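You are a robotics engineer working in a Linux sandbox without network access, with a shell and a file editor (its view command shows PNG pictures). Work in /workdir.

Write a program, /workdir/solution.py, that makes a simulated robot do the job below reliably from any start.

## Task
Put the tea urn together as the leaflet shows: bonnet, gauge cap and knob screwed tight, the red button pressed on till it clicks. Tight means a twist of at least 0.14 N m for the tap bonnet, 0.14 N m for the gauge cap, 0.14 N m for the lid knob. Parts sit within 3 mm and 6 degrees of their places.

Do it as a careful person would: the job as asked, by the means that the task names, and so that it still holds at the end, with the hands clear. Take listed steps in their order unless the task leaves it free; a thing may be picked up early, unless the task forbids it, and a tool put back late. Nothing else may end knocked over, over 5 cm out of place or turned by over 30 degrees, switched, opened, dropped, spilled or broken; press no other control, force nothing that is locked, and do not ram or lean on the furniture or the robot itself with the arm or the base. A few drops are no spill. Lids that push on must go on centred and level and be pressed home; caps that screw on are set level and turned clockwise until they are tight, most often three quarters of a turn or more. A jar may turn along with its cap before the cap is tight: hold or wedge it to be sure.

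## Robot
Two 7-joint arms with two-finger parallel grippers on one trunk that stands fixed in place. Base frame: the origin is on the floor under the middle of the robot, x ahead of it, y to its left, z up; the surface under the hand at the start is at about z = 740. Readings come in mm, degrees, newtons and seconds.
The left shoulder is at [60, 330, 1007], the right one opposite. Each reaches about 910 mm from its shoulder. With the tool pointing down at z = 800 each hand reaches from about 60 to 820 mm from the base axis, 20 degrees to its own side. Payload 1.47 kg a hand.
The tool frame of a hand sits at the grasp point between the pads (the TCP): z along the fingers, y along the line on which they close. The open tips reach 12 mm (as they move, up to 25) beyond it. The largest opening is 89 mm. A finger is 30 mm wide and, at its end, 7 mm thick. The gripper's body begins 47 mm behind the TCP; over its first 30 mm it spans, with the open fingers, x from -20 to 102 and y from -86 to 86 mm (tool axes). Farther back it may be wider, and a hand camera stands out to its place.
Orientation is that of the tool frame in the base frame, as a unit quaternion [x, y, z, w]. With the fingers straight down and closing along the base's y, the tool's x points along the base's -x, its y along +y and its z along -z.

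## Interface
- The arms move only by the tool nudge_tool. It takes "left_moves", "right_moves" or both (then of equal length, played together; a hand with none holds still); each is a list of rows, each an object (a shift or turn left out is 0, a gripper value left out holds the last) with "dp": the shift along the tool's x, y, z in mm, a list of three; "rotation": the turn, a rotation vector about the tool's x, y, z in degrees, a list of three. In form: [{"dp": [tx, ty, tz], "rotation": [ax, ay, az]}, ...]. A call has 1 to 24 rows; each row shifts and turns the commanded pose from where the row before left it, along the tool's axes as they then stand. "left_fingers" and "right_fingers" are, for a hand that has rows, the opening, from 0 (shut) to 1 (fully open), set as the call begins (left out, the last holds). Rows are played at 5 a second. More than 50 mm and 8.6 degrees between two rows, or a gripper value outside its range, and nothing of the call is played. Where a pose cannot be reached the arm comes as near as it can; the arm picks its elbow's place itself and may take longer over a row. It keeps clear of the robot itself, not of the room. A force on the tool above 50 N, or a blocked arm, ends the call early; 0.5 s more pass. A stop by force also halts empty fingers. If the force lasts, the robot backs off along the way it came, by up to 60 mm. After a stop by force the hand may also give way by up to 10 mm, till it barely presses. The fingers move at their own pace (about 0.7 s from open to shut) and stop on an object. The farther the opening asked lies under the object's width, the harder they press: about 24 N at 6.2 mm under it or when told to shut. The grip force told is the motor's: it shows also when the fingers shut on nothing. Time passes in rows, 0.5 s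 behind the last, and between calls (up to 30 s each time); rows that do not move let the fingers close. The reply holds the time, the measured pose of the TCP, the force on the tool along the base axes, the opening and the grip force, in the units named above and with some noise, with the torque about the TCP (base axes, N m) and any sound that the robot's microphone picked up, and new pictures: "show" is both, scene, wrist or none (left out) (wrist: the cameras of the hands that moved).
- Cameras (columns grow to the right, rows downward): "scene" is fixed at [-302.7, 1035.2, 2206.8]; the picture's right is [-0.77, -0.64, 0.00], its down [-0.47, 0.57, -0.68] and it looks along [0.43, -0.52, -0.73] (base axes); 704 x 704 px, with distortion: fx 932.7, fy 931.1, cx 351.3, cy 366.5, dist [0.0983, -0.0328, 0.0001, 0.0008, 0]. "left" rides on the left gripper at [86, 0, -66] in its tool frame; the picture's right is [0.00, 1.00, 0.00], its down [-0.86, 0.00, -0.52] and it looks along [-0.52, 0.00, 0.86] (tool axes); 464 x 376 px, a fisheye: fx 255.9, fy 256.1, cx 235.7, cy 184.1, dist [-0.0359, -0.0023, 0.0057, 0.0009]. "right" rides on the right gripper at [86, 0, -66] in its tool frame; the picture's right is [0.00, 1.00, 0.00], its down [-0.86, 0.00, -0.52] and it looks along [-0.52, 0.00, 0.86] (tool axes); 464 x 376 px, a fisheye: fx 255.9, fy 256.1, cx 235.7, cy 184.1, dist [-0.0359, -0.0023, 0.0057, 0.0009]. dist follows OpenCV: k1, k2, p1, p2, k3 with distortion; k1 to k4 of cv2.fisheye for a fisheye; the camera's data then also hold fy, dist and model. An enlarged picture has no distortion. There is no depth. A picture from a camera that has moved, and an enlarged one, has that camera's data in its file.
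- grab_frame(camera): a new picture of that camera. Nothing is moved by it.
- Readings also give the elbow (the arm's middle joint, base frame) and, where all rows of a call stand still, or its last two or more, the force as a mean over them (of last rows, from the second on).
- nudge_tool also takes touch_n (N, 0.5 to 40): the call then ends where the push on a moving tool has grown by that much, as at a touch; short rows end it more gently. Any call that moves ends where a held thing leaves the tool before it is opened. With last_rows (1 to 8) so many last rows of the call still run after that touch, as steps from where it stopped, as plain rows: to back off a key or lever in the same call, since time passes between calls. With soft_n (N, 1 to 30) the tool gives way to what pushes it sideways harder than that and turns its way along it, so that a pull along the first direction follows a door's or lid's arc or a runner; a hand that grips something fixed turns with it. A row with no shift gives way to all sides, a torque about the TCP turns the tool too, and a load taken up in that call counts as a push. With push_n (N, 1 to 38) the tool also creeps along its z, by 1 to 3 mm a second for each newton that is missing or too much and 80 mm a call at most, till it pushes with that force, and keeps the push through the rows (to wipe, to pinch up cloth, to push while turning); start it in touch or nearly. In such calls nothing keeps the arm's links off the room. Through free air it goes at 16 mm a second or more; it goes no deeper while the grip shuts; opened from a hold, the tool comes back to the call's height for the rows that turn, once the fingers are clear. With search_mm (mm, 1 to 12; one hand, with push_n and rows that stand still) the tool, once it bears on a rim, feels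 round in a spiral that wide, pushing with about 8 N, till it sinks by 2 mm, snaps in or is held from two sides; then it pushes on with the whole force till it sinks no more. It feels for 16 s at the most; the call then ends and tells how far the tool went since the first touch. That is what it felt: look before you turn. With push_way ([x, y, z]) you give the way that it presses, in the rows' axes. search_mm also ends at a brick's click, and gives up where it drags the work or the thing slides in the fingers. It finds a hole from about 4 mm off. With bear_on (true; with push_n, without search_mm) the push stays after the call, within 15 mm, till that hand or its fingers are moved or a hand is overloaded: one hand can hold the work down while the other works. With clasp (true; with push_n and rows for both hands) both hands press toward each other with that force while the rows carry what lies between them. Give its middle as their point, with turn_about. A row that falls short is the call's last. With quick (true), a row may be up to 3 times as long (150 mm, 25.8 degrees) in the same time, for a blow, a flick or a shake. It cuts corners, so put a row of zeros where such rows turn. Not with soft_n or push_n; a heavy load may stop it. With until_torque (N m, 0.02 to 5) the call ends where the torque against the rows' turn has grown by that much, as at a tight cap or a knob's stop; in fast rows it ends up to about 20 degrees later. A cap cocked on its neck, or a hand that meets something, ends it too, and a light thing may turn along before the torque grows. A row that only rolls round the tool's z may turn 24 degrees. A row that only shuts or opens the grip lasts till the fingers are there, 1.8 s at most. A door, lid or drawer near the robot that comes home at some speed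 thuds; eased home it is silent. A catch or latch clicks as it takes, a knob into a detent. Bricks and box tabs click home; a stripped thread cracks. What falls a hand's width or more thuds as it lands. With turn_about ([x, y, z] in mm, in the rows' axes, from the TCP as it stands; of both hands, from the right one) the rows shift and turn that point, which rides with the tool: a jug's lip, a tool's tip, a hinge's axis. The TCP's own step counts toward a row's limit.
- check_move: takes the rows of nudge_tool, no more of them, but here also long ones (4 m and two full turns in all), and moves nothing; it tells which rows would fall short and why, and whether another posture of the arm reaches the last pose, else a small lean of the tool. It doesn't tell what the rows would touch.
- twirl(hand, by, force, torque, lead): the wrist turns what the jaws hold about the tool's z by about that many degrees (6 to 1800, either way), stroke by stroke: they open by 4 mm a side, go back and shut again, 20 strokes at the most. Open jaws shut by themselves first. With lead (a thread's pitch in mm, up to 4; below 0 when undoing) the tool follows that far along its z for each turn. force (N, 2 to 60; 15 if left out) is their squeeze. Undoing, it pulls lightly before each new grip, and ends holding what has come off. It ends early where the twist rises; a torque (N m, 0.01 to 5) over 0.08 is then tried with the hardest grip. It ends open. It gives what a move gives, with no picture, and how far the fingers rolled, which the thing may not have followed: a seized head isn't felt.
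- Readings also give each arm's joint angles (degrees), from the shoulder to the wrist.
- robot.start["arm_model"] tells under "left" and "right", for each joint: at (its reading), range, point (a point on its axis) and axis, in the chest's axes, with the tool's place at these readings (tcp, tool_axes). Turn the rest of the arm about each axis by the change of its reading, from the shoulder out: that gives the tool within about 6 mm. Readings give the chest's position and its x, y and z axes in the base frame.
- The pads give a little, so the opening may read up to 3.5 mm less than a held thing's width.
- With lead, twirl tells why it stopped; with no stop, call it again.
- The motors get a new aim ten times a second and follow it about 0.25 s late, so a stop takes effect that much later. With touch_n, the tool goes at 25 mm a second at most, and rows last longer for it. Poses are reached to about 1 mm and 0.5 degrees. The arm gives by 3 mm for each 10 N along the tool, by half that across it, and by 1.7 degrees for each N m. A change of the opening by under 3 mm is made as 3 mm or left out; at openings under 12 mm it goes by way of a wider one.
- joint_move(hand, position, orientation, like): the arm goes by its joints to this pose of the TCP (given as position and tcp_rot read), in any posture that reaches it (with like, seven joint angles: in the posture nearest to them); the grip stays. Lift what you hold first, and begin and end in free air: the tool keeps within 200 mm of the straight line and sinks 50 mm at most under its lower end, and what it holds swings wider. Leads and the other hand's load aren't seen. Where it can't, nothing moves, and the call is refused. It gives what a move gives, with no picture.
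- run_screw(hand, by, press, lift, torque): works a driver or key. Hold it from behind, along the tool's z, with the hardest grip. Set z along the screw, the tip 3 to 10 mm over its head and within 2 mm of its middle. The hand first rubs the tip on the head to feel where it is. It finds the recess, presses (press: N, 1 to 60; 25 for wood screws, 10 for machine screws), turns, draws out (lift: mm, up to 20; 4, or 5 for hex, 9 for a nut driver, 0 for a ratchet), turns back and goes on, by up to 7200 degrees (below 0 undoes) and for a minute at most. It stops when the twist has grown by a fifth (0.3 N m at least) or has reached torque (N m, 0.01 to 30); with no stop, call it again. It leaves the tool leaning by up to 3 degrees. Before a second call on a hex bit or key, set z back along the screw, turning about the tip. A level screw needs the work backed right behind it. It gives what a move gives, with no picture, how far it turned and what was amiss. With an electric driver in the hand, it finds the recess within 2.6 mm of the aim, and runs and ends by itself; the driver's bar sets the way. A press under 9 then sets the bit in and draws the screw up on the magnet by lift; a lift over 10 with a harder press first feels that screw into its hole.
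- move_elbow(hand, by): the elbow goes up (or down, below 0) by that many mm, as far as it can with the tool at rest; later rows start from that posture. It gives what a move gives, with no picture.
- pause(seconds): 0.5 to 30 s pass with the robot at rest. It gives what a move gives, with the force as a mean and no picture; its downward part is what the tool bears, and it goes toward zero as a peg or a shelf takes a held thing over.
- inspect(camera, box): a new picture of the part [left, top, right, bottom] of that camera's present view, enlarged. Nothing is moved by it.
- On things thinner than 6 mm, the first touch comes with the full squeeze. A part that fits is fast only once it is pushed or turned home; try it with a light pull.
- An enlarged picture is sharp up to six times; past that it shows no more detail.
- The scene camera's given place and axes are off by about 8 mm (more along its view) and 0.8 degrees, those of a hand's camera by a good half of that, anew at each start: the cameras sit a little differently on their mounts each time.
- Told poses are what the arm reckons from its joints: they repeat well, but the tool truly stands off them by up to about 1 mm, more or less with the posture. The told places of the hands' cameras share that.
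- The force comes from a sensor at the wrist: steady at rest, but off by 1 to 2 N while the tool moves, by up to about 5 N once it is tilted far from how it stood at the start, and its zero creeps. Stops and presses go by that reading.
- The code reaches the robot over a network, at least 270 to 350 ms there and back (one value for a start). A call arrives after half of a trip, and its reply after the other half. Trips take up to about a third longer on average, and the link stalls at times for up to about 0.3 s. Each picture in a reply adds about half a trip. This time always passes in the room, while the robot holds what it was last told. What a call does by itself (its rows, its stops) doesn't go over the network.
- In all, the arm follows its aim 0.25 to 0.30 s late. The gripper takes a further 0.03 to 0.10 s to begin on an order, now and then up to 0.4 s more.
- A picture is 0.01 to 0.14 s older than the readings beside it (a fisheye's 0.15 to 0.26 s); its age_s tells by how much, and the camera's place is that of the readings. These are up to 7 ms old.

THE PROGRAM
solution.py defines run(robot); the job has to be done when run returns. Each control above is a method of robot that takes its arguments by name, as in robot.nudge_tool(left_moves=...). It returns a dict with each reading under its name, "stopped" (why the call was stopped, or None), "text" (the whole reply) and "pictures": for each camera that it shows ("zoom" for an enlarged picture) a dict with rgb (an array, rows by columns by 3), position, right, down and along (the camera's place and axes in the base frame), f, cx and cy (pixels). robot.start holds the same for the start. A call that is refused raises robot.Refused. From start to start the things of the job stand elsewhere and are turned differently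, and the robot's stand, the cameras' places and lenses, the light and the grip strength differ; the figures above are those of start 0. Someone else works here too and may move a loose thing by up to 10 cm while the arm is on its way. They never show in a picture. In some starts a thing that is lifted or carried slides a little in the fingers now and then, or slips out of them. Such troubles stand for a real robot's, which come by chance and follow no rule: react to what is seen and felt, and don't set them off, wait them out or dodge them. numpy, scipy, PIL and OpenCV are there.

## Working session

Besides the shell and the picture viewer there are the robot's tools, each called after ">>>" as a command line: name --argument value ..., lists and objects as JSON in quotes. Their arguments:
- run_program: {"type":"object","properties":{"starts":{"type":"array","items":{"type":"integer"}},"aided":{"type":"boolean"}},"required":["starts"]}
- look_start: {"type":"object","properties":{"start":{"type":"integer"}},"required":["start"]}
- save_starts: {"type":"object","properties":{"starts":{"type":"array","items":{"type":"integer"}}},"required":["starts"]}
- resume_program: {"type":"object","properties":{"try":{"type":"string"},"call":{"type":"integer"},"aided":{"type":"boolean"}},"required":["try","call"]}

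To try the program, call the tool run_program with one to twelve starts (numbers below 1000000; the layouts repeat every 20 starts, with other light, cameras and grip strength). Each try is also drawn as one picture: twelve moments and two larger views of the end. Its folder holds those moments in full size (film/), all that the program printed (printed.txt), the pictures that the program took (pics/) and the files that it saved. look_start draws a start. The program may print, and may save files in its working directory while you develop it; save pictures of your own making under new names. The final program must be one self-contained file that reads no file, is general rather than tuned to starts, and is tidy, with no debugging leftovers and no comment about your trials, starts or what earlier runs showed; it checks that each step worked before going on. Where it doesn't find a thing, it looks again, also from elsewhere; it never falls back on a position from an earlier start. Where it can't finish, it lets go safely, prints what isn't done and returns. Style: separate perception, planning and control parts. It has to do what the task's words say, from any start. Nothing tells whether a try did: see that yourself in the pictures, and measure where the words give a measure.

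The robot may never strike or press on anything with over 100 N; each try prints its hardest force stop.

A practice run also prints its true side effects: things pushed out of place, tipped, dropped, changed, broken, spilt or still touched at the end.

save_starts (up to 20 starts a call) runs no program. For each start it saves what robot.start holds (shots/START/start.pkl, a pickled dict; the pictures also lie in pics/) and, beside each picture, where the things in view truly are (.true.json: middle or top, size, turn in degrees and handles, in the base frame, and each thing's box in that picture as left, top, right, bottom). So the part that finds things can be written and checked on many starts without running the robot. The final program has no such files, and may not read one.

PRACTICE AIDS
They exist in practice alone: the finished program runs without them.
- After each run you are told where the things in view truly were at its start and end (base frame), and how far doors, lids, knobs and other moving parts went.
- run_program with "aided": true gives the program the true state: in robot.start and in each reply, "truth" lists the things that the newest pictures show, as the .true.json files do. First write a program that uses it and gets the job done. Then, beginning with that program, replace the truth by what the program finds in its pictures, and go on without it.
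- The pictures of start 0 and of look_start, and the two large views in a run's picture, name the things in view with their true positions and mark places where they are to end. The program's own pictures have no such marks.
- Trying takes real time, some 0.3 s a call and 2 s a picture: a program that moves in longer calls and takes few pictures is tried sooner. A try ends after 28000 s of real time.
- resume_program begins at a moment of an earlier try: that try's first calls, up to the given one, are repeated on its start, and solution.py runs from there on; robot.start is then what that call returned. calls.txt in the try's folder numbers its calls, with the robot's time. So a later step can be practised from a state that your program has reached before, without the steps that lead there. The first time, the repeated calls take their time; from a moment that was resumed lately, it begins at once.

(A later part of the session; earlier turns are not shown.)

```bash
cd /workdir && cat src/10_models.py; cat exp/dev.py; cat exp/f1.py; cat exp/d3.py
```

```text
# ======================================================================================
# Models: the urn, its parts and the hand
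# ======================================================================================

TABLE = 740.0

# The urn's frame lies on the table under the middle of its body; the tap points along -x.
TAP, GAUGE, MIDDLE = (-140.0, 0.0), (0.0, -110.0), (0.0, 0.0)
TAP_TOP, GAUGE_TOP, SOCKET_TOP, RIM_TOP, LEDGE = 145.0, 256.0, 125.0, 251.0, 232.5


def both(span):
    return span, (-span[1], -span[0])


def mouth(outer, inner, top, depth, at=MIDDLE):
    wall = Tube(outer, top - depth, top, inner, at)
    return Shape([wall], [circle(outer, top, at), circle(inner, top, at)], [wall])


def hub_disc(radius, height):
    hub = Tube(9, 3, height, 5)
    return Shape([Tube(radius, 0, 3, 5), hub], [circle(radius, 3), circle(9, height), circle(5, height)], [hub])


PLATE = Shape(
    [Block((-186, 85), (-84, 84), (0, 6))] + [Block((-178, -101), y, (6, 12)) for y in both((29.9, 34))],
    [segment((-186, -84, z), (-186, 84, z)) for z in (0, 6)]
    + [segment((-186, y, 6), (-60, y, 6)) for y in (-84, 84)])
RAILS = Shape(
    PLATE.solids,
    PLATE.edges[1:] + [segment((-178, y, 11.6), (-101, y, 11.6)) for y in (-34, -30, 30, 34)]
    + [uprights([-178.2], (-34.2, -29.8, 29.8, 34.2), (7, 11))])
TAP_MOUTH = mouth(12.6, 9.9, TAP_TOP, 17, TAP)
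GAUGE_MOUTH = mouth(10.5, 7.9, GAUGE_TOP, 16, GAUGE)
GAUGE_SOCKET = mouth(10.5, 7.9, SOCKET_TOP, 16, GAUGE)
RIM = Shape([Tube(83.5, 228, RIM_TOP, 81), Tube(83.5, 228, LEDGE, 72)], [circle(83.5, RIM_TOP), circle(72, LEDGE)])
BODY = Shape(
    [*RIM.solids, Tube(75, 0, 110), Tube(75, 110, LEDGE, 72),
     Tube(12.6, 112, TAP_TOP, 9.9, TAP), Tube(6, 98, 112, 0, TAP), Block((-130, -70), (-7, 7), (116, 130)),
     Tube(10.5, 236, GAUGE_TOP, 7.9, GAUGE), Block((-5, 5), (-100, -82), (238, 247)),
     Tube(10.5, 103, SOCKET_TOP, 7.9, GAUGE), Block((-4, 4), (-100, -72), (110, 120))])
URN = Shape([*PLATE.solids, *BODY.solids], [*PLATE.edges, *RIM.edges, *TAP_MOUTH.edges, *GAUGE_MOUTH.edges])

PAN = Shape(
    [Block((-37.4, 37.4), (-27.9, 27.9), (0, 3))]
    + [Block(x, (-27.9, 27.9), (0, 20)) for x in both((34.5, 37.4))]
    + [Block((-37.4, 37.4), y, (0, 20)) for y in both((25, 27.9))],
    [rectangle((-37.4, 37.4), (-27.9, 27.9), z) for z in (0, 20)] + [rectangle((-34.5, 34.5), (-25, 25), 20)])
GRID = Shape(
    [Block((-33.5, 33.5), (-24, 24), (11, 14))]
    + [Block((-33.5, 33.5), y, (0, 14)) for y in both((21, 24))]
    + [Block(x, (-8, 8), (14, 27)) for x in both((29.5, 33.5))],
    [rectangle((-33.5, 33.5), (-24, 24), 14)] + [rectangle(x, (-8, 8), 27) for x in both((29.5, 33.5))]
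    + [rectangle((-33.5, 33.5), y, 0) for y in both((21, 24))]
    + [segment((x, -21, 11), (x, 21, 11)) for x in (-33.5, 33.5)]
    + [uprights((-33.5, 33.5), (-24, -21, 21, 24), (0, 12)), uprights((-33, -29.5, 29.5, 33), (-8, 8), (15, 27))])
PLUNGER = Shape([Puck(8.2, 0, 12, 0.1), Puck(4.05, 11, 46, 1.4, open_below=True)])
SPRING = Shape([Puck(7.05, 0.3, 12.5, 0.1)])
BONNET = Shape([Puck(16.9, 0, 16.3, 2)], [circle(4.7, 16.3)])
BUTTON = Shape([Puck(10.9, 0, 14, 1.6)])
GLASS = Shape([Tube(6, 0, 155, 3)], [circle(6, 155), circle(3.2, 155), circle(6, 0)], [Tube(6, 0, 155)])
HOLDER_TOP = 35.0
HOLDER = Shape([Block((-25, 25), (-25, 25), (0, HOLDER_TOP))], [rectangle((-25, 25), (-25, 25), HOLDER_TOP)])
CAP = Shape([Puck(15, 0, 27.8, 1.3)])
STEM = Shape([Tube(25, 0, 5), Tube(13, 52, 55), Tube(4.5, 0, 118), Tube(3, 0, 122)],
             [circle(25, 5), circle(13, 55), circle(3, 122)], [Tube(4.5, 12, 52), Tube(4.5, 55, 118)])
BASKET = Shape([Tube(55, 0, 45, 53), Tube(55, 0, 3.5, 5)], [circle(55, 45), circle(4.9, 3.5), circle(55, 0)])
RING = Shape([Tube(79.5, 0, 10, 72)], [circle(radius, z) for radius in (72, 79.5) for z in (0, 10)])
LID = Shape([Tube(79.7, 0, 3), Tube(40, 0, 14), Tube(10, 0, 29), Tube(2.5, 0, 39)],
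            [circle(79.7, 3), circle(10, 29), circle(2.5, 39)], [Tube(10, 19, 29), Tube(2.5, 29, 39)])
KNOB = Shape([Puck(18, 0, 22, 2)])

# The upper ends of fitted parts that others go over, in the parts' own frames.
PLUNGER_TIP = Shape([Puck(4.05, 28, 46, 1.4, open_below=True)])
STEM_TIP = Shape([Tube(4.5, 100, 118), Tube(3, 100, 122)], [circle(3, 122)], [Tube(4.5, 104, 118)])
STUD = Shape(LID.solids[2:], LID.edges[1:], LID.rounds)


@dataclass(frozen=True)
class Gate:
    """Something that a part has to pass on its way down."""
    shape: Shape
    level: float                    # how high the part's foot is when the two meet
    place: tuple = (0.0, 0.0, 0.0)  # of the shape, in the urn's frame


@dataclass(frozen=True, eq=False)
class Part:
    """A part of the urn. Its frame lies in the middle of its foot."""
    name: str
    shape: Shape
    site: tuple            # where its foot belongs, in the urn's frame
    gates: tuple
    width: float           # what the pads take between them
    floor: float           # how far down on it the finger tips may reach
    pitches: tuple         # how far the hand may lean while it holds it
    grips: tuple = ((0.0, 0.0),)
    oblong: bool = False
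    colour: str = None     # for telling it from things of like shape
    stands: float = 0.0    # height of its foot above the table while it waits
    drop: float = 0.0      # how far above its site the fingers have to let it go
    snaps: bool = False
    thread: float = 0.0    # how far it sinks as it is screwed on
    lead: float = 2.0      # how far it sinks with each turn
    push: float = 4.0      # how hard it is pressed down as it is tightened
    aside: float = 0.0     # how far it is held aside so that it doesn't hide its gates
    tilts: tuple = (0,)    # how it may lie after a fall, turned about its x
    leans: tuple = ()      # how it may also come to stand in its holder or lean on it
    marks: list = ()       # more edges, which tell these ways apart
    waist: float = None    # where along its z it is held to be turned upright

    @cached_property
    def skin(self):
        return self.shape.skin()

    @cached_property
    def all_round(self):
        return replace(self.shape, edges=[*self.shape.edges, *self.marks])

    def lying(self, tilt):
        """Its pose with this tilt on a level ground, its middle over the origin. The more it leans in a holder, the higher it jams."""
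        pose = turn(x=tilt) @ shift(z=-self.height / 2)
        raised = max(self.stands, HOLDER_TOP - 180 / tilt) if 0 < tilt < 45 else 0.0
        return shift(z=raised - apply(pose, self.skin)[:, 2].min()) @ pose

    @cached_property
    def girth(self):
        """How wide it is along its x at the waist."""
        skin = self.shape.skin(1.5)
        return float(np.ptp(skin[abs(skin[:, 2] - self.waist) < 1, 0]))

    @property
    def tipping(self):
        """The tilt from which it would surely still fall back onto its foot."""
        return 0.6 * math.degrees(math.atan2(self.skin[:, 1].max(), self.height / 2))

    @property
    def fastens(self):
        return bool(self.thread) or self.snaps

    @property
    def sign(self):
        """The shape that it is found by on the table."""
        return HOLDER if self.stands else self.shape

    @property
    def radius(self):
        return float(np.hypot(*self.skin[:, :2].T).max())

    @property
    def height(self):
        return float(self.skin[:, 2].max())

    @property
    def rest(self):
        """How high its foot is at the end of the way down."""
        return self.site[2] + self.drop + self.thread

    @property
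    def hover(self):
        """Where it is held, from its site, while the hand looks at both."""
        foot = 290 if self.aside else max(54, self.gates[0].level + 12 + 0.4 * self.radius)
        return np.array([-30.0 * self.oblong, 0, foot - self.site[2]])

    @property
    def over(self):
        """How high its foot is as it comes in over its site."""
        return max(self.gates[0].level, RIM_TOP if self.aside else 0) + 11

    @property
    def entry(self):
        """From where the hand comes to that place: the pan and its grid go in under the tap."""
        return np.array([-32.0 * self.oblong, 0, 0])


PAN_SITE, PLUNGER_SITE, STEM_SITE, LID_SITE = (*TAP, 6), (*TAP, 122), (*MIDDLE, 110), (*MIDDLE, 242.7)
OVER_STEM, INTO_RIM = (Gate(STEM_TIP, 232, STEM_SITE),), (Gate(RIM, RIM_TOP),)
LEANING, ANY_LEAN, TUMBLING = (10, 18), (0, 12, 24), (0, 90, 180)
PARTS = [
    Part("drip pan", PAN, PAN_SITE, (Gate(RAILS, 12.5),),
         width=56, floor=9, pitches=(32,), grips=((-29, 0),), oblong=True,
         tilts=TUMBLING, marks=[uprights((-37.4, 37.4), (-27.9, 27.9), (0, 20))], waist=10),
    Part("drip grid", GRID, (*TAP, 10), (Gate(PAN, 26, PAN_SITE),),
         width=16, floor=18.3, pitches=(28,), grips=((-31.5, 0),), oblong=True,
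         tilts=(*TUMBLING, 141), marks=[segment((-33.5, y, 11), (33.5, y, 11)) for y in (-21, 21)], waist=13),
    Part("tap plunger", PLUNGER, PLUNGER_SITE, (Gate(TAP_MOUTH, TAP_TOP),),
         width=8, floor=30, pitches=LEANING,
         tilts=(0, 97), waist=28),
    Part("tap spring", SPRING, (*TAP, 134), (Gate(PLUNGER_TIP, 168, PLUNGER_SITE),),
         width=14, floor=5, pitches=LEANING, drop=8,
         tilts=(0, 90), marks=[circle(5.4, z) for z in (0.3, 12.5)] + [circle(7.05, z) for z in (2.5, 5, 7.5, 10)], waist=6.4),
    Part("tap bonnet", BONNET, (*TAP, 136), (Gate(PLUNGER_TIP, 156, PLUNGER_SITE), Gate(TAP_MOUTH, TAP_TOP)),
         width=34, floor=2.5, pitches=LEANING, colour="black", thread=6,
         tilts=TUMBLING, marks=[circle(12.9, 0)], waist=8),
    Part("red tap button", BUTTON, (*TAP, 159), (Gate(PLUNGER_TIP, 168, PLUNGER_SITE),),
         width=22, floor=3, pitches=LEANING, colour="red", snaps=True,
         tilts=TUMBLING, marks=[circle(4.2, 0)], waist=7),
    Part("gauge tube", GLASS, (*GAUGE, 116), (Gate(GAUGE_MOUTH, GAUGE_TOP), Gate(GAUGE_SOCKET, SOCKET_TOP)),
         width=12, floor=141, pitches=(*ANY_LEAN, 36), stands=5, drop=3,
         tilts=(0, 90), leans=(5, 10, 15, 20, 101, 106, 112), marks=[circle(3.2, 0)], waist=151.5),
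    Part("gauge cap", CAP, (*GAUGE, 248), (Gate(GAUGE_MOUTH, GAUGE_TOP + 0.4),),
         width=30, floor=12, pitches=ANY_LEAN, colour="blue", thread=6,
         tilts=TUMBLING, marks=[circle(10.9, 0)], waist=14),
    Part("pump stem", STEM, STEM_SITE, INTO_RIM,
         width=9, floor=100, pitches=ANY_LEAN,
         tilts=(0, 100), marks=[circle(25, 0), circle(13, 52)], waist=85),
    Part("leaf basket", BASKET, (*MIDDLE, 165), OVER_STEM,
         width=5, floor=34, pitches=(0,), grips=((0, 53), (0, -53)), drop=15, aside=60),
    Part("white filter disc", hub_disc(49, 32), (*MIDDLE, 169), OVER_STEM,
         width=18, floor=17, pitches=(0, 12), aside=55),
    Part("water spreader", hub_disc(57, 16), (*MIDDLE, 210), OVER_STEM,
         width=18, floor=5, pitches=(0, 12), aside=60),
    Part("sealing ring", RING, (*MIDDLE, LEDGE), INTO_RIM,
         width=9, floor=5, pitches=(0,), grips=((0, 75), (0, -75)), drop=15),
    Part("urn lid", LID, LID_SITE, INTO_RIM,
         width=20, floor=19, pitches=(0, 12), aside=35),
    Part("lid knob", KNOB, (*MIDDLE, 271.5), (Gate(STUD, 281.5, LID_SITE),),
         width=36, floor=5, pitches=ANY_LEAN, colour="black", thread=5, lead=1.25, push=14,
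         tilts=TUMBLING, marks=[circle(3.1, 0)], waist=11),
]
(DRIP_PAN, DRIP_GRID, TAP_PLUNGER, TAP_SPRING, TAP_BONNET, TAP_BUTTON, GAUGE_TUBE, GAUGE_CAP, PUMP_STEM,
 LEAF_BASKET, FILTER_DISC, SPREADER, SEALING_RING, URN_LID, LID_KNOB) = PARTS

# The robot's own stand, from the table's level under its middle, and an arm's base under its shoulder.
PLATFORM = Shape([Block((-300, 155), (-700, 700), (-100, 0))])
ARM_BASE = Shape([Tube(85, 0, 340)])

FULL_OPENING = 88.8
PAD_HALF_WIDTH = 16.0


def tip_reach(gap):
    """How far the finger tips reach beyond the TCP: they swing on links 55 mm long."""
    return math.sqrt(55 ** 2 - (35.5 - (FULL_OPENING - gap) / 2) ** 2) - 30.0


def gripper_shape(gap):
    """The gripper, in the tool frame."""
    tip, side = tip_reach(gap), gap / 2
    solids = [Block((-26, 26), (-51, 51), (-85, -47)), Block((-37, 37), (-51, 51), (-185, -85)),
              Block((-56, -32), (-17, 17), (-120, -83))]
    joint, knuckle = np.array([side + 11, tip - 47]), np.array([48 + 0.385 * gap, -44 - 0.34 * gap])
    solids += [Block((-16, 16), y, (tip - 41, tip)) for y in both((side, side + 7))]
    solids += [Block((-11, 11), y, (tip - 54, tip - 9)) for y in both((side, side + 14))]
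    for share in np.linspace(0, 1, 4):
        y, z = joint + share * (knuckle - joint)
        solids += [Block((-10, 10), span, (z - 12, z + 7)) for span in both((y - 7, y + 7))]
    return Shape(solids)


def hand_shape(gap):
    """The gripper with its camera."""
    return Shape([*gripper_shape(gap).solids, Block((90, 110), (-13, 13), (-100, -67)), Block((37, 90), (-13, 13), (-125, -80))])


# ---------------- development wrapper (never part of the final file) ----------------
import pickle, base64, time, os, traceback
np.set_printoptions(precision=2, suppress=True, linewidth=170)
LOG = open('log.txt', 'w')
def log(*a): print(*a, file=LOG, flush=True)
class Tracer:
    def __init__(s, robot, start=None, n=0):
        s.robot, s.Refused, s.n, s.truth, s.clock = robot, robot.Refused, n, {}, 0
        s.start = dict(robot.start)
        if start:
            for k in ('arm_model', 'pictures'): s.start[k] = start[k]
            s.first = start
        else: s.first = robot.start
        s.note(robot.start)
    def note(s, r):
        t = r.get('truth') or []
        for x in (t['things'] if isinstance(t, dict) else t): s.truth[x['name']] = dict(x, n=s.n)
    def __getattr__(s, name):
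        def f(**k):
            s.n += 1
            if getattr(s, 'clock', 0) > DEADLINE[0]: DEADLINE[0] = 1e9; raise RuntimeError('clock')
            try: r = getattr(s.robot, name)(**k)
            except s.robot.Refused as e:
                log('#%d' % s.n, name, 'REFUSED', e); raise
            s.note(r); s.clock = r.get('clock', getattr(s, 'clock', 0))
            side = k.get('hand') or k.get('camera') or ('left' if 'left_moves' in k else 'right' if 'right_moves' in k else getattr(s, 'side', 'left'))
            s.side = side if side != 'scene' else s.side
            if name in ('inspect', 'grab_frame', 'check_move'): log('#%d' % s.n, name, side, r['text'][:300] if name == 'check_move' else '')
            else:
                g = lambda q: np.array(r[side + '_' + q])
                o = {a: (np.round(b, 2).tolist() if not isinstance(b, (str, bool)) else b) for a, b in k.items() if not a.endswith('_moves') and a not in ('position', 'orientation', 'like', 'hand')}
                snd = [x for x in r['text'].replace('\n', ' ').split('. ') if any(w in x.lower() for w in ('sound', 'click', 'thud', 'crack', 'microphone', 'felt', 'short'))]
                R = Rotation.from_quat(g('tcp_rot')).as_matrix()
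                log('#%d %.0fs' % (s.n, r['clock']), name[:5], side[0], len(k.get(side + '_moves', [])), o or '', 'p', g('position'), 'yaw %.1f' % wrap(yaw_of(R) + 180), 'f', g('contact_force'), 'm', g('moment'), 'gap', g('finger_gap'), g('finger_force'), ('STOP ' + str(r['stopped'])[8:].replace('the commanded pose now lies on the row', '').replace('the force on the tool changed by as much as was asked', 'touch')[:90]) if r['stopped'] else '')
                odd = [x for x in r['text'].split('\n') if not x.startswith(('left', 'right', 'chest', 'clock', 'stopped', 'stops so far'))]
                if odd: log('    TEXT', odd)
            return r
        return f
TR = [None]; DEADLINE = [1900]
def draw(view, shape, pose, tag):
    k = 1.5; im = cv2.resize(np.sqrt(view.rgb[:, :, ::-1] * 255.).astype(np.uint8), None, fx=k, fy=k)
    for u in view.project(apply(pose, view.edge_points(shape, pose)[:, :3])): cv2.circle(im, tuple((((u + .5) * k - .5) * 16).astype(int)), 14, (0, 0, 255), -1, 16, 4)
    cv2.imwrite('fit_%03d_%s.jpg' % (TR[0].n, tag), im)
_refine = refine; _count = [0]
def refine(views, shape, pose, spread, *a, **k):
    out, sup = _refine(views, shape, pose, spread, *a, **k); d = inverse(pose) @ out; _count[0] += 1
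    log('   fit', _count[0], 'at', place_of(out), 'd', place_of(d), rotation_of(d), 'sup %.2f' % sup)
    if len(views) <= 2:
        draw(views[0], shape, out, str(_count[0]))
        pickle.dump(([dict(v.__dict__, image=None, rgb=None, blockers=[p for _, p in v.blockers]) for v in views], pose, out, spread), open('fit_%03d_%d.pkl' % (TR[0].n, _count[0]), 'wb'))
    return out, sup
def snapshot(job, tag):
    named = lambda d: {p.name: v for p, v in d.items()}
    first = {'arm_model': TR[0].first['arm_model'], 'pictures': {k: dict(v, rgb=np.zeros((376, 464, 3), np.uint8)) for k, v in TR[0].first['pictures'].items() if k != 'scene'}}
    g = lambda q: q and (q.gaps[::4, ::4].clip(-120, 120).astype(np.int8), q.corner, 4 * q.step)
    st = dict(n=TR[0].n, start=first, urn=job.room.urn, loose=named(job.room.loose), fitted=[p.name for p in job.room.fitted], truth=TR[0].truth, side=job.hand.side,
              hands={k: (h.mount, h.camera) for k, h in job.hands.items()}, holder=job.room.holder, backdrop=job.backdrop and [(b[::2, ::2] * 20).round().astype(np.int8) for b in job.backdrop], clutter=g(job.room.clutter), brink=g(job.room.brink))
    import zlib; open('state_%03d_%s.b64' % (TR[0].n, tag.replace(' ', '_')), 'wb').write(base64.b64encode(zlib.compress(pickle.dumps(st))))
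    log('=== state', TR[0].n, tag, 'cpu %.0f' % time.process_time())
def restore(robot):
    import zlib; st = pickle.loads(zlib.decompress(base64.b64decode(STATE)))
    TR[0] = Tracer(robot, st['start'], st['n']); TR[0].truth = {**st['truth'], **TR[0].truth}
    job = Job(TR[0]); by = {p.name: p for p in PARTS}; room = job.room
    room.urn = st['urn']; room.loose = {by[k]: v for k, v in st['loose'].items()}; room.fitted = [by[k] for k in st['fitted']]
    room.clutter, room.brink = (st[k] and Ground(cv2.resize(st[k][0].astype(np.float32), None, fx=4, fy=4), st[k][1], st[k][2] / 4) for k in ('clutter', 'brink')); room.holder = st['holder']; job.backdrop = st['backdrop'] and [cv2.resize(b.astype(np.float32), None, fx=2, fy=2) / 20 for b in st['backdrop']]
    job.calibrated = set(job.hands) if room.urn is not None else set(); job.hand = job.hands[st['side']]
    for k, h in job.hands.items(): h.mount, h.camera = st['hands'][k]
    return job
CUR = [None]
def tlog(tag, part):
    t = TR[0].truth.get(part.name)
    if t: log('   TRUTH', tag, part.name, t['centre'], 'z', t.get('foot_top_z'), 'tilt', t.get('tilt'), 'yaw', t.get('yaw'), 'age', TR[0].n - t['n'])
def wrap_method(cls, name, before=None, after=None):
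    old = getattr(cls, name)
    def new(self, *a, **k):
        if before: before(self, *a, **k)
        try: return old(self, *a, **k)
        finally:
            if after: after(self, *a, **k)
    setattr(cls, name, new)
def _begin(job, part):
    CUR[0] = part
    if job.room.urn is not None: snapshot(job, part.name)
wrap_method(Job, 'work_on', before=_begin)
wrap_method(Job, 'survey', after=lambda job, d: snapshot(job, 'surveyed'))
wrap_method(Job, 'examine', after=lambda job, part, place: tlog('examined', part))
wrap_method(Job, 'locate', after=lambda job, part: tlog('look', part))
wrap_method(Job, 'check', after=lambda job, part, m: tlog('end', part))
wrap_method(Job, 'line_up', after=lambda job: (tlog('hover', CUR[0]), log('   held', apply(job.grip.pose, (0, 0, CUR[0].height / 2)), 'tilt %.1f' % tilt_of(job.grip.pose))))
def true_pose(part):
    t = TR[0].truth[part.name]; return shift(*t['centre'][:2], 740 + part.stands) @ turn(z=t['yaw'] + 90)
def peek(job, point, half=60, tag=''):
    c = TR[0].first['pictures'].get('scene') or SCENE
    if c is None: return
    X = np.array([(np.array(point) - c['position']) @ np.array(c[k]) for k in ('right', 'down', 'along')]); u = X[:2] / X[2]; u = u * (1 + c['dist'][0] * (u @ u)) * c['f'] + [c['cx'], c['cy']]
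    h = half * c['f'] / X[2]; u = np.clip(u, h, 704 - h)
    TR[0].inspect(camera='scene', box=[float(a) for a in (*(u - h), *(u + h))])

SCENE = None

def run(robot):
    if 'STATE' in globals(): job = restore(robot)
    else: TR[0] = Tracer(robot); job = Job(TR[0]); job.take_stock()
    try:
        for part in PARTS:
            if part not in job.room.fitted: job.work_on(part)
    except Exception as e:
        log(traceback.format_exc()); print('STOP', repr(e)[:100])
    try: job.finish()
    except Exception: log(traceback.format_exc())
    snapshot(job, 'end'); print('fitted', len(job.room.fitted))

LIMIT = 1050
def let_fall(job, part, h, rng):
    plan = job.approach(part, 0); job.pick(part, plan); hand, room, grip = job.hand, job.room, job.grip
    body = hand.body(grip.load); near = rng.random() < 0.35 and not part.stands; home = place_of(grip.pose)
    others = [pose for p, pose in room.loose.items()]
    for k in range(300):
        if near and k < 200: a = rng.uniform(100, 260); r = rng.uniform(115, 170); c = apply(room.urn, (r * math.cos(math.radians(a)), r * math.sin(math.radians(a)), 0))
        else: c = home + rng.normal(0, 50, 3)
        if room.brink.distance(c[None])[0] < 110 or room.clutter.distance(c[None])[0] < 70: continue
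        tool = shift(*c[:2], TABLE) @ attitude(rng.uniform(0, 360), rng.choice([-1, 1]) * (45 if not part.stands else 20) + 180 - tilt_of(hand.aim))
        low = apply(tool, grip.load); tool = shift(z=TABLE + h - low[:, 2].min()) @ tool
        tool = shift(*(c - apply(tool, grip.load).mean(axis=0))[:2]) @ tool
        if clearance(room.things() + room.stand, np.vstack([apply(shift(z=-d) @ tool, grip.load) for d in (0, h / 2, h - 15)]), 12.0) < 12: continue
        cost = pose_cost(hand.arm, room, [shift(z=r) @ tool for r in (0, 40, 80)], body, None, 15.0)
        if cost is not None and cost < SAFE and way_up(hand.arm, room, tool, body): break
    else: raise Impasse('nowhere')
    hand.carry(room, tool, grip.load)
    hand.set_fingers(min(FULL_OPENING, part.width + 30)); job.grip = None
    hand.rest(2); hand.rise_to(hand.aim[2, 3] + 70); hand.frame()
    if 'MOCK_DROP' in globals(): MOCK_DROP(part)
    t = TR[0].truth[part.name]; log('DROPPED', part.name, 'h %.0f' % h, t['centre'], 'tilt', t['tilt'], 'age', TR[0].n - t['n'], 'urn', apply(inverse(room.urn), t['centre'])); return t
def run(robot):
    TR[0] = Tracer(robot); job = Job(TR[0]); room = job.room
    rng = np.random.default_rng(int(abs(np.array(robot.start['left_position'])).sum() * 10 + abs(np.array(robot.start['right_position'])).sum() * 1000))
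    job.take_stock(); parts = [p for p in PARTS if len(p.tilts) > 1]; first = rng.random() < 0.4; out = []
    weights = np.array([0.3, 0.5, 2, 4, 3, 3, 4, 3, 0.7, 3.])
    for i in rng.choice(10, 10, False, weights / weights.sum()):
        part = parts[i]; CUR[0] = part
        if TR[0].clock > LIMIT: break
        if part not in room.loose: continue
        snapshot(job, part.name); notes = []
        try:
            for h in 35, 70:
                t = let_fall(job, part, h, rng)
                if t['centre'][2] < 735: raise Impasse('floor')
                if t['tilt'] > 15 and first: first = False; notes.append('S'); job.search(part)
                elif not job.examine(part, np.array([*(t['centre'][:2] + rng.uniform(-5, 5, 2)), TABLE])): notes.append('unseen'); job.search(part)
                if t['tilt'] > 15: break
            bad = 0
            for k in range(6):
                try:
                    if bad == 2: break
                    if part not in room.loose: notes.append('search'); job.search(part)
                    notes.append('t%.0f' % tilt_of(room.loose[part]))
                    if is_upright(room.loose[part]) and (not part.stands): break
                    plan = job.approach(part, 0); job.pick(part, plan)
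                    if plan.final: job.fit(plan); notes.append('fitted'); break
                    job.set_down(plan.release @ inverse(plan.in_part))
                except Trouble as e:
                    log('TROUBLE', part.name, e); notes.append('(%s)' % str(e)[:30]); job.recover(); bad += 1
                    if 'no hand' in str(e): break
        except Exception as e:
            log(traceback.format_exc()); notes.append('FAIL ' + str(e)[:30])
            try: job.recover()
            except Exception: pass
        log('RESULT', part.name, *notes); out.append(part.name.split()[-1] + ' ' + ' '.join(notes))
    job.finish(); snapshot(job, 'end'); print('; '.join(out))
```

```bash
cd /workdir && cat src/00_geometry.py | sed -n 1,262p; cat tools/mock.py | head -120; cat tools/final.py
```

```text
"""Puts the tea urn together in the leaflet's order.

Parts of this file: geometry, models, perception, planning, control, the job.
Units are mm, degrees, newtons and N m. A pose is a 4 x 4 matrix in the base frame.
"""
import itertools
import math
from dataclasses import dataclass, field, replace
from functools import cached_property

import cv2
import numpy as np
from scipy.optimize import linear_sum_assignment
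from scipy.spatial.transform import Rotation

# ======================================================================================
# Geometry
# ======================================================================================

UP = np.array([0.0, 0.0, 1.0])


def shift(x=0.0, y=0.0, z=0.0):
    pose = np.eye(4)
    pose[:3, 3] = x, y, z
    return pose


def turn(x=0.0, y=0.0, z=0.0):
    """The turn given by a rotation vector in degrees."""
    pose = np.eye(4)
    pose[:3, :3] = cv2.Rodrigues(np.radians([x, y, z]))[0]
    return pose


def nudge(values):
    """The pose of six values: a shift and a rotation vector."""
    return shift(*values[:3]) @ turn(*values[3:6])


def about(point, pose):
    """The same motion with this point for its origin."""
    return shift(*point) @ pose @ shift(*np.negative(point))


def inverse(pose):
    return np.linalg.inv(pose)


def apply(pose, points):
    return np.asarray(points, float) @ pose[:3, :3].T + pose[:3, 3]


def place_of(pose):
    return pose[:3, 3].copy()


def rotation_of(pose):
    return np.degrees(Rotation.from_matrix(pose[:3, :3]).as_rotvec())


def yaw_of(pose):
    return math.degrees(math.atan2(pose[1, 0], pose[0, 0]))


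def tilt_of(pose):
    return math.degrees(math.acos(np.clip(pose[2, 2], -1, 1)))


def wrap(angle, period=360.0):
    return (angle + period / 2) % period - period / 2


def norm(vector):
    return float(np.linalg.norm(vector))


def unit(vectors):
    return vectors / (np.linalg.norm(vectors, axis=-1, keepdims=True) + 1e-12)


def blend(first, second, share):
    """The pose that lies this share of the straight way from one pose to another."""
    pose = first @ turn(*(share * rotation_of(inverse(first) @ second)))
    pose[:3, 3] = (1 - share) * first[:3, 3] + share * second[:3, 3]
    return pose


def mismatch(first, second):
    """How far two poses are apart, a degree counting as a millimetre and a half."""
    return max(norm((first - second)[:3, 3]), 1.5 * norm(rotation_of(inverse(first) @ second)))


def line(first, last, step, swivel=8.0):
    """Poses along the straight way, at most a step and a swivel apart, the first left out."""
    count = math.ceil(max(norm((last - first)[:3, 3]) / step, norm(rotation_of(inverse(first) @ last)) / swivel, 1))
    return [blend(first, last, (i + 1) / count) for i in range(count)]


def retrace(poses, step):
    """Poses along the way through these ones, at most a step apart, the first left out."""
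    return [pose for first, last in zip(poses, poses[1:]) for pose in line(first, last, step)]


def attitude(yaw, pitch=0.0):
    """Fingers down. At yaw 0 the camera is on the robot's side; pitch leans the hand to that side."""
    return turn(z=yaw) @ turn(y=180 - pitch)


@dataclass(frozen=True)
class Tube:
    """An upright cylinder, hollow if it has an inner radius."""
    outer: float
    low: float
    high: float
    inner: float = 0.0
    at: tuple = (0.0, 0.0)

    def distance(self, points):
        radius = np.hypot(points[..., 0] - self.at[0], points[..., 1] - self.at[1])
        across = np.maximum(radius - self.outer, self.inner - radius) if self.inner else radius - self.outer
        along = np.maximum(self.low - points[..., 2], points[..., 2] - self.high)
        return np.hypot(np.maximum(across, 0), np.maximum(along, 0)) + np.minimum(np.maximum(across, along), 0)

    def outline(self, eye):
        """Its two flanks, as an eye at this place sees them."""
        towards = eye[:2] - self.at
        lean = math.acos(min(1.0, self.outer / max(norm(towards), 1e-6)))
        angles = math.atan2(towards[1], towards[0]) + np.array([-lean, lean])
        sides = np.add(self.at, self.outer * np.stack([np.cos(angles), np.sin(angles)], axis=1))
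        return np.vstack([segment((*side, self.low), (*side, self.high)) for side in sides])

    def skin(self, step):
        return np.vstack([circle(self.outer, z, self.at, step)[:, :3] for z in spaced(self.low, self.high, step)])


@dataclass(frozen=True)
class Block:
    """A box given by its spans along x, y and z."""
    x: tuple
    y: tuple
    z: tuple

    def distance(self, points):
        spans = np.sort([self.x, self.y, self.z])
        beyond = np.maximum(spans[:, 0] - points, points - spans[:, 1])
        return np.linalg.norm(np.maximum(beyond, 0), axis=-1) + np.minimum(beyond.max(axis=-1), 0)

    def skin(self, step):
        points = np.array(list(itertools.product(*(spaced(*span, step) for span in (self.x, self.y, self.z)))))
        return points[self.distance(points) > -1e-6]


@dataclass(frozen=True)
class Puck:
    """An upright cylinder with rounded edges. One that is open below stands on something else."""
    outer: float
    low: float
    high: float
    rounding: float
    open_below: bool = False

    def distance(self, points):
        core = Tube(self.outer - self.rounding, self.low + self.rounding, self.high - self.rounding)
        return core.distance(points) - self.rounding

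    def skin(self, step):
        return Tube(self.outer, self.low, self.high).skin(step)

    def outline(self, eye):
        edges = [Tube(self.outer, self.low + self.rounding, self.high - self.rounding).outline(eye)]
        for end, side in [(self.high, 1), (self.low, -1)][:2 - self.open_below]:
            rows = circle(self.outer, end)
            outward, towards = rows[:, :3] * (1, 1, 0) / self.outer, eye - rows[:, :3]
            slope = np.arctan(-(towards * outward).sum(axis=1) / (towards[:, 2] + 1e-9))
            rows[:, :3] = outward * (self.outer - self.rounding * (1 - np.cos(slope)))[:, None]
            rows[:, 2] = end + self.rounding * (np.sin(slope) - side)
            edges.append(rows[side * slope > 0])
        return np.vstack(edges)


@dataclass(frozen=True)
class Ground:
    """Things of unknown height, given by each cell's distance from the ground that they cover."""
    gaps: np.ndarray
    corner: tuple
    step: float

    def distance(self, points):
        cells = ((points[:, :2] - self.corner) / self.step).astype(int)
        columns, rows = np.clip(cells, 0, np.array(self.gaps.shape[::-1]) - 1).T
        return self.gaps[rows, columns]

    def shared_with(self, other):
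        """The ground that both cover."""
        return self if other is None else replace(self, gaps=np.maximum(self.gaps, other.gaps))


def spaced(first, last, step):
    return np.linspace(first, last, math.ceil(abs(last - first) / step) + 1)


def circle(radius, z, at=(0.0, 0.0), step=None):
    """Edge points of a level circle, as rows of place and direction."""
    count = math.ceil(2 * math.pi * radius / step) if step else int(24 + radius)
    angle = np.arange(count) * 2 * math.pi / count
    cos, sin = np.cos(angle), np.sin(angle)
    return np.stack([at[0] + radius * cos, at[1] + radius * sin, 0 * cos + z, -sin, cos, 0 * cos], axis=1)


def segment(first, last):
    first, last = np.array(first, float), np.array(last, float)
    count = int(4 + norm(last - first) / 4)
    shares = np.linspace(0.1, 0.9, count)[:, None]
    return np.hstack([first + shares * (last - first), np.tile(unit(last - first), (count, 1))])


def rectangle(x, y, z):
    corners = [(x[0], y[0], z), (x[1], y[0], z), (x[1], y[1], z), (x[0], y[1], z)]
    return np.vstack([segment(corners[i - 1], corners[i]) for i in range(4)])


def uprights(xs, ys, z):
    return np.vstack([segment((x, y, z[0]), (x, y, z[1])) for x in xs for y in ys])


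@dataclass(frozen=True)
class Shape:
    """Solids (they hide things and are kept clear of) and the edges that show in pictures.

    Pucks show their outlines, and the tubes listed as rounds their flanks, wherever the eye is.
    """
    solids: list
    edges: list = ()
    rounds: list = ()

    def distance(self, points):
        return np.min([solid.distance(points) for solid in self.solids], axis=0)

    def skin(self, step=8.0):
        return np.vstack([solid.skin(step) for solid in self.solids])

    @cached_property
    def size(self):
        """How far it reaches from its origin."""
        return float(np.linalg.norm(self.skin(40), axis=1).max())

    def outline(self, eye):
        """The edge points that an eye at this place in the shape's frame would look for."""
        pucks = [solid for solid in self.solids if isinstance(solid, Puck)]
        return np.vstack([*self.edges, *(body.outline(eye) for body in (*pucks, *self.rounds))])

    def hides(self, points, eye):
        """Which points this shape hides from the eye, all in its own frame."""
        ways = unit(eye - points)
        ends = np.linalg.norm(eye - points, axis=1) - 5
        gone, hidden = np.full(len(points), 1.0), np.zeros(len(points), bool)
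        for _ in range(40):
            clear = self.distance(points + gone[:, None] * ways)
            hidden |= (clear < -0.15) & (gone < ends)
            gone += np.maximum(clear, 0.7)
        return hidden
"""dry run of solution.py with a kinematic fake robot and stubbed perception: mock.py START..."""
import sys,os,time; sys.path.insert(0,'/workdir/tools')
from common import *
from scipy.spatial.transform import Rotation as Ro
def main(S):
    os.makedirs(f'/tmp/mock{S}',exist_ok=True); os.chdir(f'/tmp/mock{S}')
    for f in glob.glob('*'): os.remove(f)
    G={'__name__':'sol'}; exec(compile(open('/workdir/solution.py').read(),'/workdir/solution.py','exec'),G)
    shift,turn,Block,Ground,place_of=[G[k] for k in 'shift turn Block Ground place_of'.split()]
    T={}
    for c in ('scene','left','right'):
        for t in json.load(open(f'/workdir/shots/{S}/pics/000_{c}.true.json'))['things']: T[t['name']]=t
    urn=shift(*(np.array(T['tea urn']['centre'][:2])+[50,18]),740)
    X,Y=np.meshgrid(np.arange(100,1000,5.),np.arange(-800,800,5.)); P=np.dstack([X,Y,0*X+745])-place_of(urn)*(1,1,0)
    class Chart:
        def __init__(s,*a): pass
        def backdrop(s,things): return np.zeros((4,4)),np.zeros((4,4))
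        def newcomers(s,*a): return [],[]
        def unknown(s,things): return (Ground(np.minimum(Block((195,400),(58,525),(0,1e4)).distance(P),Block((-150,250),(-1000,-560),(0,1e4)).distance(P)),(100,-800),5.),Ground(-Block((-265,420),(-1200,560),(-1e4,1e4)).distance(P),(100,-800),5.))
    spare=iter([(330,-80),(330,80),(330,160)]); L={}
    for p in G['PARTS']:
        t=T.get(p.name); L[p]=shift(*t['centre'][:2],740+p.stands)@turn(z=t['yaw']+90) if t else shift(urn[0,3]+next(spare)[1]/4,urn[1,3]+150*(-1 if p.name[:2] in('ga','li','ur','se') else 1),740+p.stands)
    G.update(Chart=Chart,find_rim=lambda *a:urn,calibrate=lambda v,u:(np.eye(4),urn,.9),find_parts=lambda c,parts,*a:{p:L[p] for p in parts},refine=lambda v,sh,pose,*a,**k:(pose,.9))
    jobs=[]; init=G['Job'].__init__
    def new(s,*a): jobs.append(s); init(s,*a)
    G['Job'].__init__=new
    cur=[None]; wo=G['Job'].work_on
    def work(s,part): cur[0]=part; R.turned=0; return wo(s,part)
    ap=G["Job"].approach
    def appr(s,part,*a): cur[0]=part; return ap(s,part,*a)
    G["Job"].approach=appr
    WID=[0]; pk=G['Job'].pick
    def pick(s,part,plan): WID[0]=plan.width; return pk(s,part,plan)
    G['Job'].pick=pick
    sd=G['Job'].set_down
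    def setd(s,pose):
        p=s.grip.part; t=G['tilt_of'](pose); L[p]=shift(*pose[:2,3],740)@turn(z=G['yaw_of'](pose)) if t<45 else shift(z=740-G['apply'](pose,p.skin)[:,2].min())@pose
        TR=G['TR'][0]; c=G['apply'](L[p],(0,0,p.height/2)); T[p.name]=dict(name=p.name,centre=list(c),tilt=t,yaw=0); return sd(s,pose)
    G['Job'].set_down=setd
    def dropped(p):
        rng=np.random.default_rng(S); L[p]=shift(*L[p][:2,3],740)@turn(z=rng.uniform(0,360))@p.lying(p.tilts[1 if p.stands else rng.integers(1,len(p.tilts))]); G['TR'][0].truth[p.name]=dict(name=p.name,centre=list(G['apply'](L[p],(0,0,p.height/2))),tilt=90,yaw=0,n=0)
    G.update(find_lying=lambda v,p,pt:L[p],MOCK_DROP=dropped)
    G['Job'].work_on=work
    class Robot:
        class Refused(Exception): pass
        def __init__(s):
            s.start=pickle.load(open(f'/workdir/shots/{S}/start.pkl','rb'))
            s.start['truth']=list(T.values()); s.r=dict(s.start); s.P={}; s.C={}; s.t=0; s.n=0; s.turned=0
            s.arms={k:G['Arm'](s.start,k) for k in ('left','right')}
            for k in ('left','right'):
                P=shift(*s.r[k+'_position']); P[:3,:3]=Ro.from_quat(s.r[k+'_tcp_rot']).as_matrix(); s.P[k]=P
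                s.C[k]=np.linalg.inv(P)@G['View'](s.start['pictures'][k],s.start['pictures'][k]['position'],np.eye(4)).told
        def reply(s,**k):
            s.n+=1
            for h,P in s.P.items(): s.r[h+'_position']=P[:3,3].round(1); s.r[h+'_tcp_rot']=Ro.from_matrix(P[:3,:3]).as_quat().round(3)
            return {**s.r,'clock':s.t,**k}
        def nudge_tool(s,**k):
            part=cur[0]; grip=jobs[0].grip; out={}
            for h in s.P:
                rows=k.get(h+'_moves',[]); assert len(rows)<=24
                if h+'_fingers' in k: s.r[h+'_finger_gap']=k[h+'_fingers']*88.8 or WID[0]; s.r[h+'_finger_force']=0 if k[h+'_fingers'] else 28
                for r in rows:
                    q=3 if k.get("quick") else 1; assert np.linalg.norm(r["dp"])<=50*q and np.linalg.norm(r["rotation"])<=8.6*q,r
                    N=s.P[h]@G['nudge']([*r['dp'],*r['rotation']]); s.t+=.2
                    if grip and s.r[h+'_finger_force']:
                        q=N@grip.held; at=np.linalg.norm((q-jobs[0].room.site(part))[:2,3])<12
                        if at and part.thread: s.turned+=np.linalg.norm(r['rotation'])
                        floor=740+(part.rest-min(part.thread,max(0,s.turned-30)*part.lead/360)-part.drop if at else part.stands if G['is_upright'](q) and part.stands else -30)
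                        if at and part.oblong and q[2,3]<floor+3 and q[0,3]>jobs[0].room.site(part)[0,3]+1:
                            s.P[h]=shift(x=jobs[0].room.site(part)[0,3]+1-q[0,3])@N; return s.reply(stopped='touch',text='')
                        if q[2,3]<floor:
                            N=shift(z=floor-q[2,3])@N
                            if 'touch_n' in k: s.P[h]=N; return s.reply(stopped='touch',text='heard: snap' if k['touch_n']>10 else '')
                    s.P[h]=N
                if rows and s.arms[h].solve(s.P[h],0.) is None: print('UNREACHABLE',h,s.P[h][:3,3],part and part.name)
                if rows: s.r[h+'_moment']=[0,0,0.3*(s.r[h+'_finger_force']>0 and bool(part and part.thread) and s.turned>30+360*part.thread/part.lead)]
            s.t+=.9; return s.reply()
        def joint_move(s,hand,position,orientation,like):
            s.P[hand]=shift(*position); s.P[hand][:3,:3]=Ro.from_quat(orientation).as_matrix(); s.t+=4; return s.reply()
        def pause(s,seconds): return s.reply()
        def pic(s,c):
            if c=='scene': return s.start['pictures'][c]
            C=s.P[c]@s.C[c]; return dict(s.start['pictures'][c],rgb=np.full((376,464,3),90,np.uint8),position=C[:3,3],right=C[:3,0],down=C[:3,1],along=C[:3,2])
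        def grab_frame(s,camera): return s.reply(pictures={camera:s.pic(camera)})
        def inspect(s,camera,box): return s.reply(pictures={'zoom':s.pic(camera)})
    R=Robot(); t0=time.process_time(); G['run'](R); print('mock',S,'done %.0f s, %d calls, cpu %.0f'%(R.t,R.n,time.process_time()-t0),flush=True)
for S in sys.argv[1:]: main(int(S))
"""builds the final solution.py (no log lines, no dev wrapper)"""
import glob, re, py_compile, subprocess, time
text=''.join(open(f).read() for f in sorted(glob.glob('/workdir/src/[0-9]*.py')))
text=''.join(l for l in text.splitlines(True) if not l.lstrip().startswith('log('))
assert not re.search(r'(?<![.\w])log\(',text)
open('/workdir/solution.py','w').write(text); py_compile.compile('/workdir/solution.py',doraise=True)
print(len(text.splitlines()),'lines, longest',max(map(len,text.splitlines())),time.strftime('%H:%M'))
```

```bash
cd /workdir && ls runs | tail -14; grep -h "carried" runs/024*/log.txt | awk '{print $0}' | sed 's/.*\] None//; s/.*None//' | head -70 | tr -s ' '
```

```text
023_start50
023_start51
024_start20
024_start21
024_start22
024_start23
024_start24
024_start25
024_start26
024_start27
024_start28
024_start29
024_start30
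024_start31
 [-12.03 0.08 11.8 0.34 0.4 1.33 -2.41]
 [-10.2 0.48 11.3 -0.03 -5.63 0.1 3.99]
 [ 12.79 0.39 -14. -0.15 2.78 1.59 -2.35]
 [ 5.35 -0.21 -5.2 0.16 -0.27 -0.38 0.2 ]
 [-42.2 11.11 47.3 14. -87.49 -29.85 66.14]
 [ -29.83 33.49 54.2 -44.46 96.75 -75.44 -127.6 ]
 [ 9.67 0.86 -17.4 0.31 12.15 -0.4 -5.59]
 [-6.04 0.44 8.4 -0.21 -6.73 0.2 3.93]
 [ 0.94 -0.15 -1.4 0.31 1.24 -0.17 -0.65]
 [-1.68 0.17 2.3 -0.13 -1.96 0. 0.97]
 [-1.13 0.04 1.6 0.04 -1.31 -0.14 0.67]
 [-0.84 0.11 1.2 -0.23 -0.94 0.1 0.36]
 [-3.77 0.05 4.8 0. -2.69 -2.13 0.82]
 [ 2.74 -0.14 -3.2 0.32 1.24 -1.44 -0.56]
 [-5.96 0.4 7.1 -0.34 -3.01 2.05 2.09]
 [-6.61 0.69 9.7 -0.7 -7.79 3.51 3.2 ]
 [ 10.84 0.46 -12. 0.14 3.79 -1.32 -3.31]
 [-25.33 2.76 27.9 1.28 -14.36 -6.75 9.15]
 [ 0.2 0.01 -0.1 -0.17 0.67 -0.18 -0.47]
 [-0.42 0.07 0.6 -0.15 -0.28 0.07 0.32]
 [ 5.01 -0.19 -5.4 0.24 1.77 0.3 -1.28]
 [ 29.06 0.17 -29. -0.37 -0.61 -0.11 0.51]
 [-19.22 0.8 20.2 -0.02 -1.62 -4.65 -0.73]
 [ 43.55 11.03 -51.3 -2.74 -24.97 -5.55 35.68]
 [ 2.4 -0.12 -2.3 0.31 0.68 -0.39 -0.43]
 [-7.41 -0.04 7.2 0.79 3.97 1.18 -5.19]
 [-9.79 0.09 9.7 -0.05 0.62 -0.07 -0.61]
 [ 33.34 -0.55 -33.4 0.2 -1.85 -1.27 1.34]
 [-37.91 4.82 39.4 1.18 9.68 3.67 -17.72]
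 [-25.44 3.56 30. 3. -28.25 -10.47 16.29]
 [ 32.03 -1.75 -32.5 -0.13 -8.28 0.32 6.91]
 [-17.55 1.98 21.5 0.1 -8.83 -10.32 0.77]
 [ 0.2 0.27 -0.3 -0.47 0.13 0.36 0.02]
 [ 24.16 4.64 -32.7 2.18 22.11 -13.45 -9.54]
 [-24.91 1.98 27.9 1.12 -10.23 -7.63 4.52]
 [-1.38 0.52 2.3 -0.99 -1.4 0.78 0.5 ]
 [-26.98 3.04 29.9 0.11 6.84 0.57 -15.32]
 [-64.31 19.85 65.9 2.63 -42.41 -11.2 30.41]
 [-4.17 0.02 5.5 0.39 -2.58 -1.2 1.87]
 [-17.47 2.74 24.6 -0.73 -15.84 10.98 4.13]
 [ 10.35 0. -10.4 0.1 0.33 1.21 0.31]
 [-5.38 0.15 5.9 -0.03 -1.25 -1.89 -0.29]
 [-3.55 -0.15 4.6 0.56 -2.48 -1.79 0.86]
 [ 2.54 0.01 -3.3 0.02 2.68 0.59 -1.78]
 [-22.63 4.05 30.7 2.31 -26.88 -9.93 13.09]
 [ 3.32 -0.07 -3.4 -0.15 0.54 0.84 0.25]
 [-18.62 1.41 21.6 -0. -6. 8.28 -0.05]
 [ 2.83 0.09 -2.9 -0. 0.78 0.35 -0.55]
 [-54.12 20.05 61.7 7.31 -56.49 -33.62 31.04]
 [-38.2 18.69 60.3 2.19 -47.71 -8.64 27.98]
 [ 21.98 -0.8 -22. 0.56 -3.94 -3.31 2.49]
 [ 0.53 -0. -0.6 -0.13 0.1 0.01 -0.2 ]
 [ 50.33 -16.59 -53.8 1.24 -54.31 -5.24 40.56]
 [-1.31 0.04 1.3 -0.12 -0.06 -0.03 -0.12]
 [-13.96 0.13 14.6 -0.01 -1.95 0.42 1.57]
 [ 4.01 0.35 -5.5 -0.67 1.46 1.06 -0.62]
 [-3.17 0.05 3.7 0.03 -1.46 -0.95 0.99]
 [-3.45 0.03 3.7 -0.09 -2.03 -0.01 1.53]
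 [-29.14 3. 39.1 0.75 -10.15 -5.19 6.16]
 [ 0.18 -0.34 -0.2 0.56 0.01 -0.39 -0.17]
 [ 8.81 0.69 -13. -0.52 8.77 2.09 -4.16]
 [ 2.59 -0.03 -3.9 -0.05 1.25 0.39 -0.85]
 [-26.58 0.11 26.6 0.08 0.56 0.51 -0.99]
 [-21.26 -0.07 21.3 0.06 0.37 -0.41 -0.06]
 [ -0.29 -15.95 -5. -9.7 -179.06 85.61 172.83]
 [-21.47 3.41 28.1 1.31 -20.13 -6.28 11.56]
 [-127.87 -73. 122.4 -0.4 -19.17 -0.86 42.67]
 [-0.39 -0.12 0.9 0.07 -0.58 -0.14 0.32]
 [ 10.31 0.41 -10.8 -0.39 0.3 -2.11 1.04]
 [-4.22 -0.16 4.3 0.2 -0.51 0.21 0.32]
```

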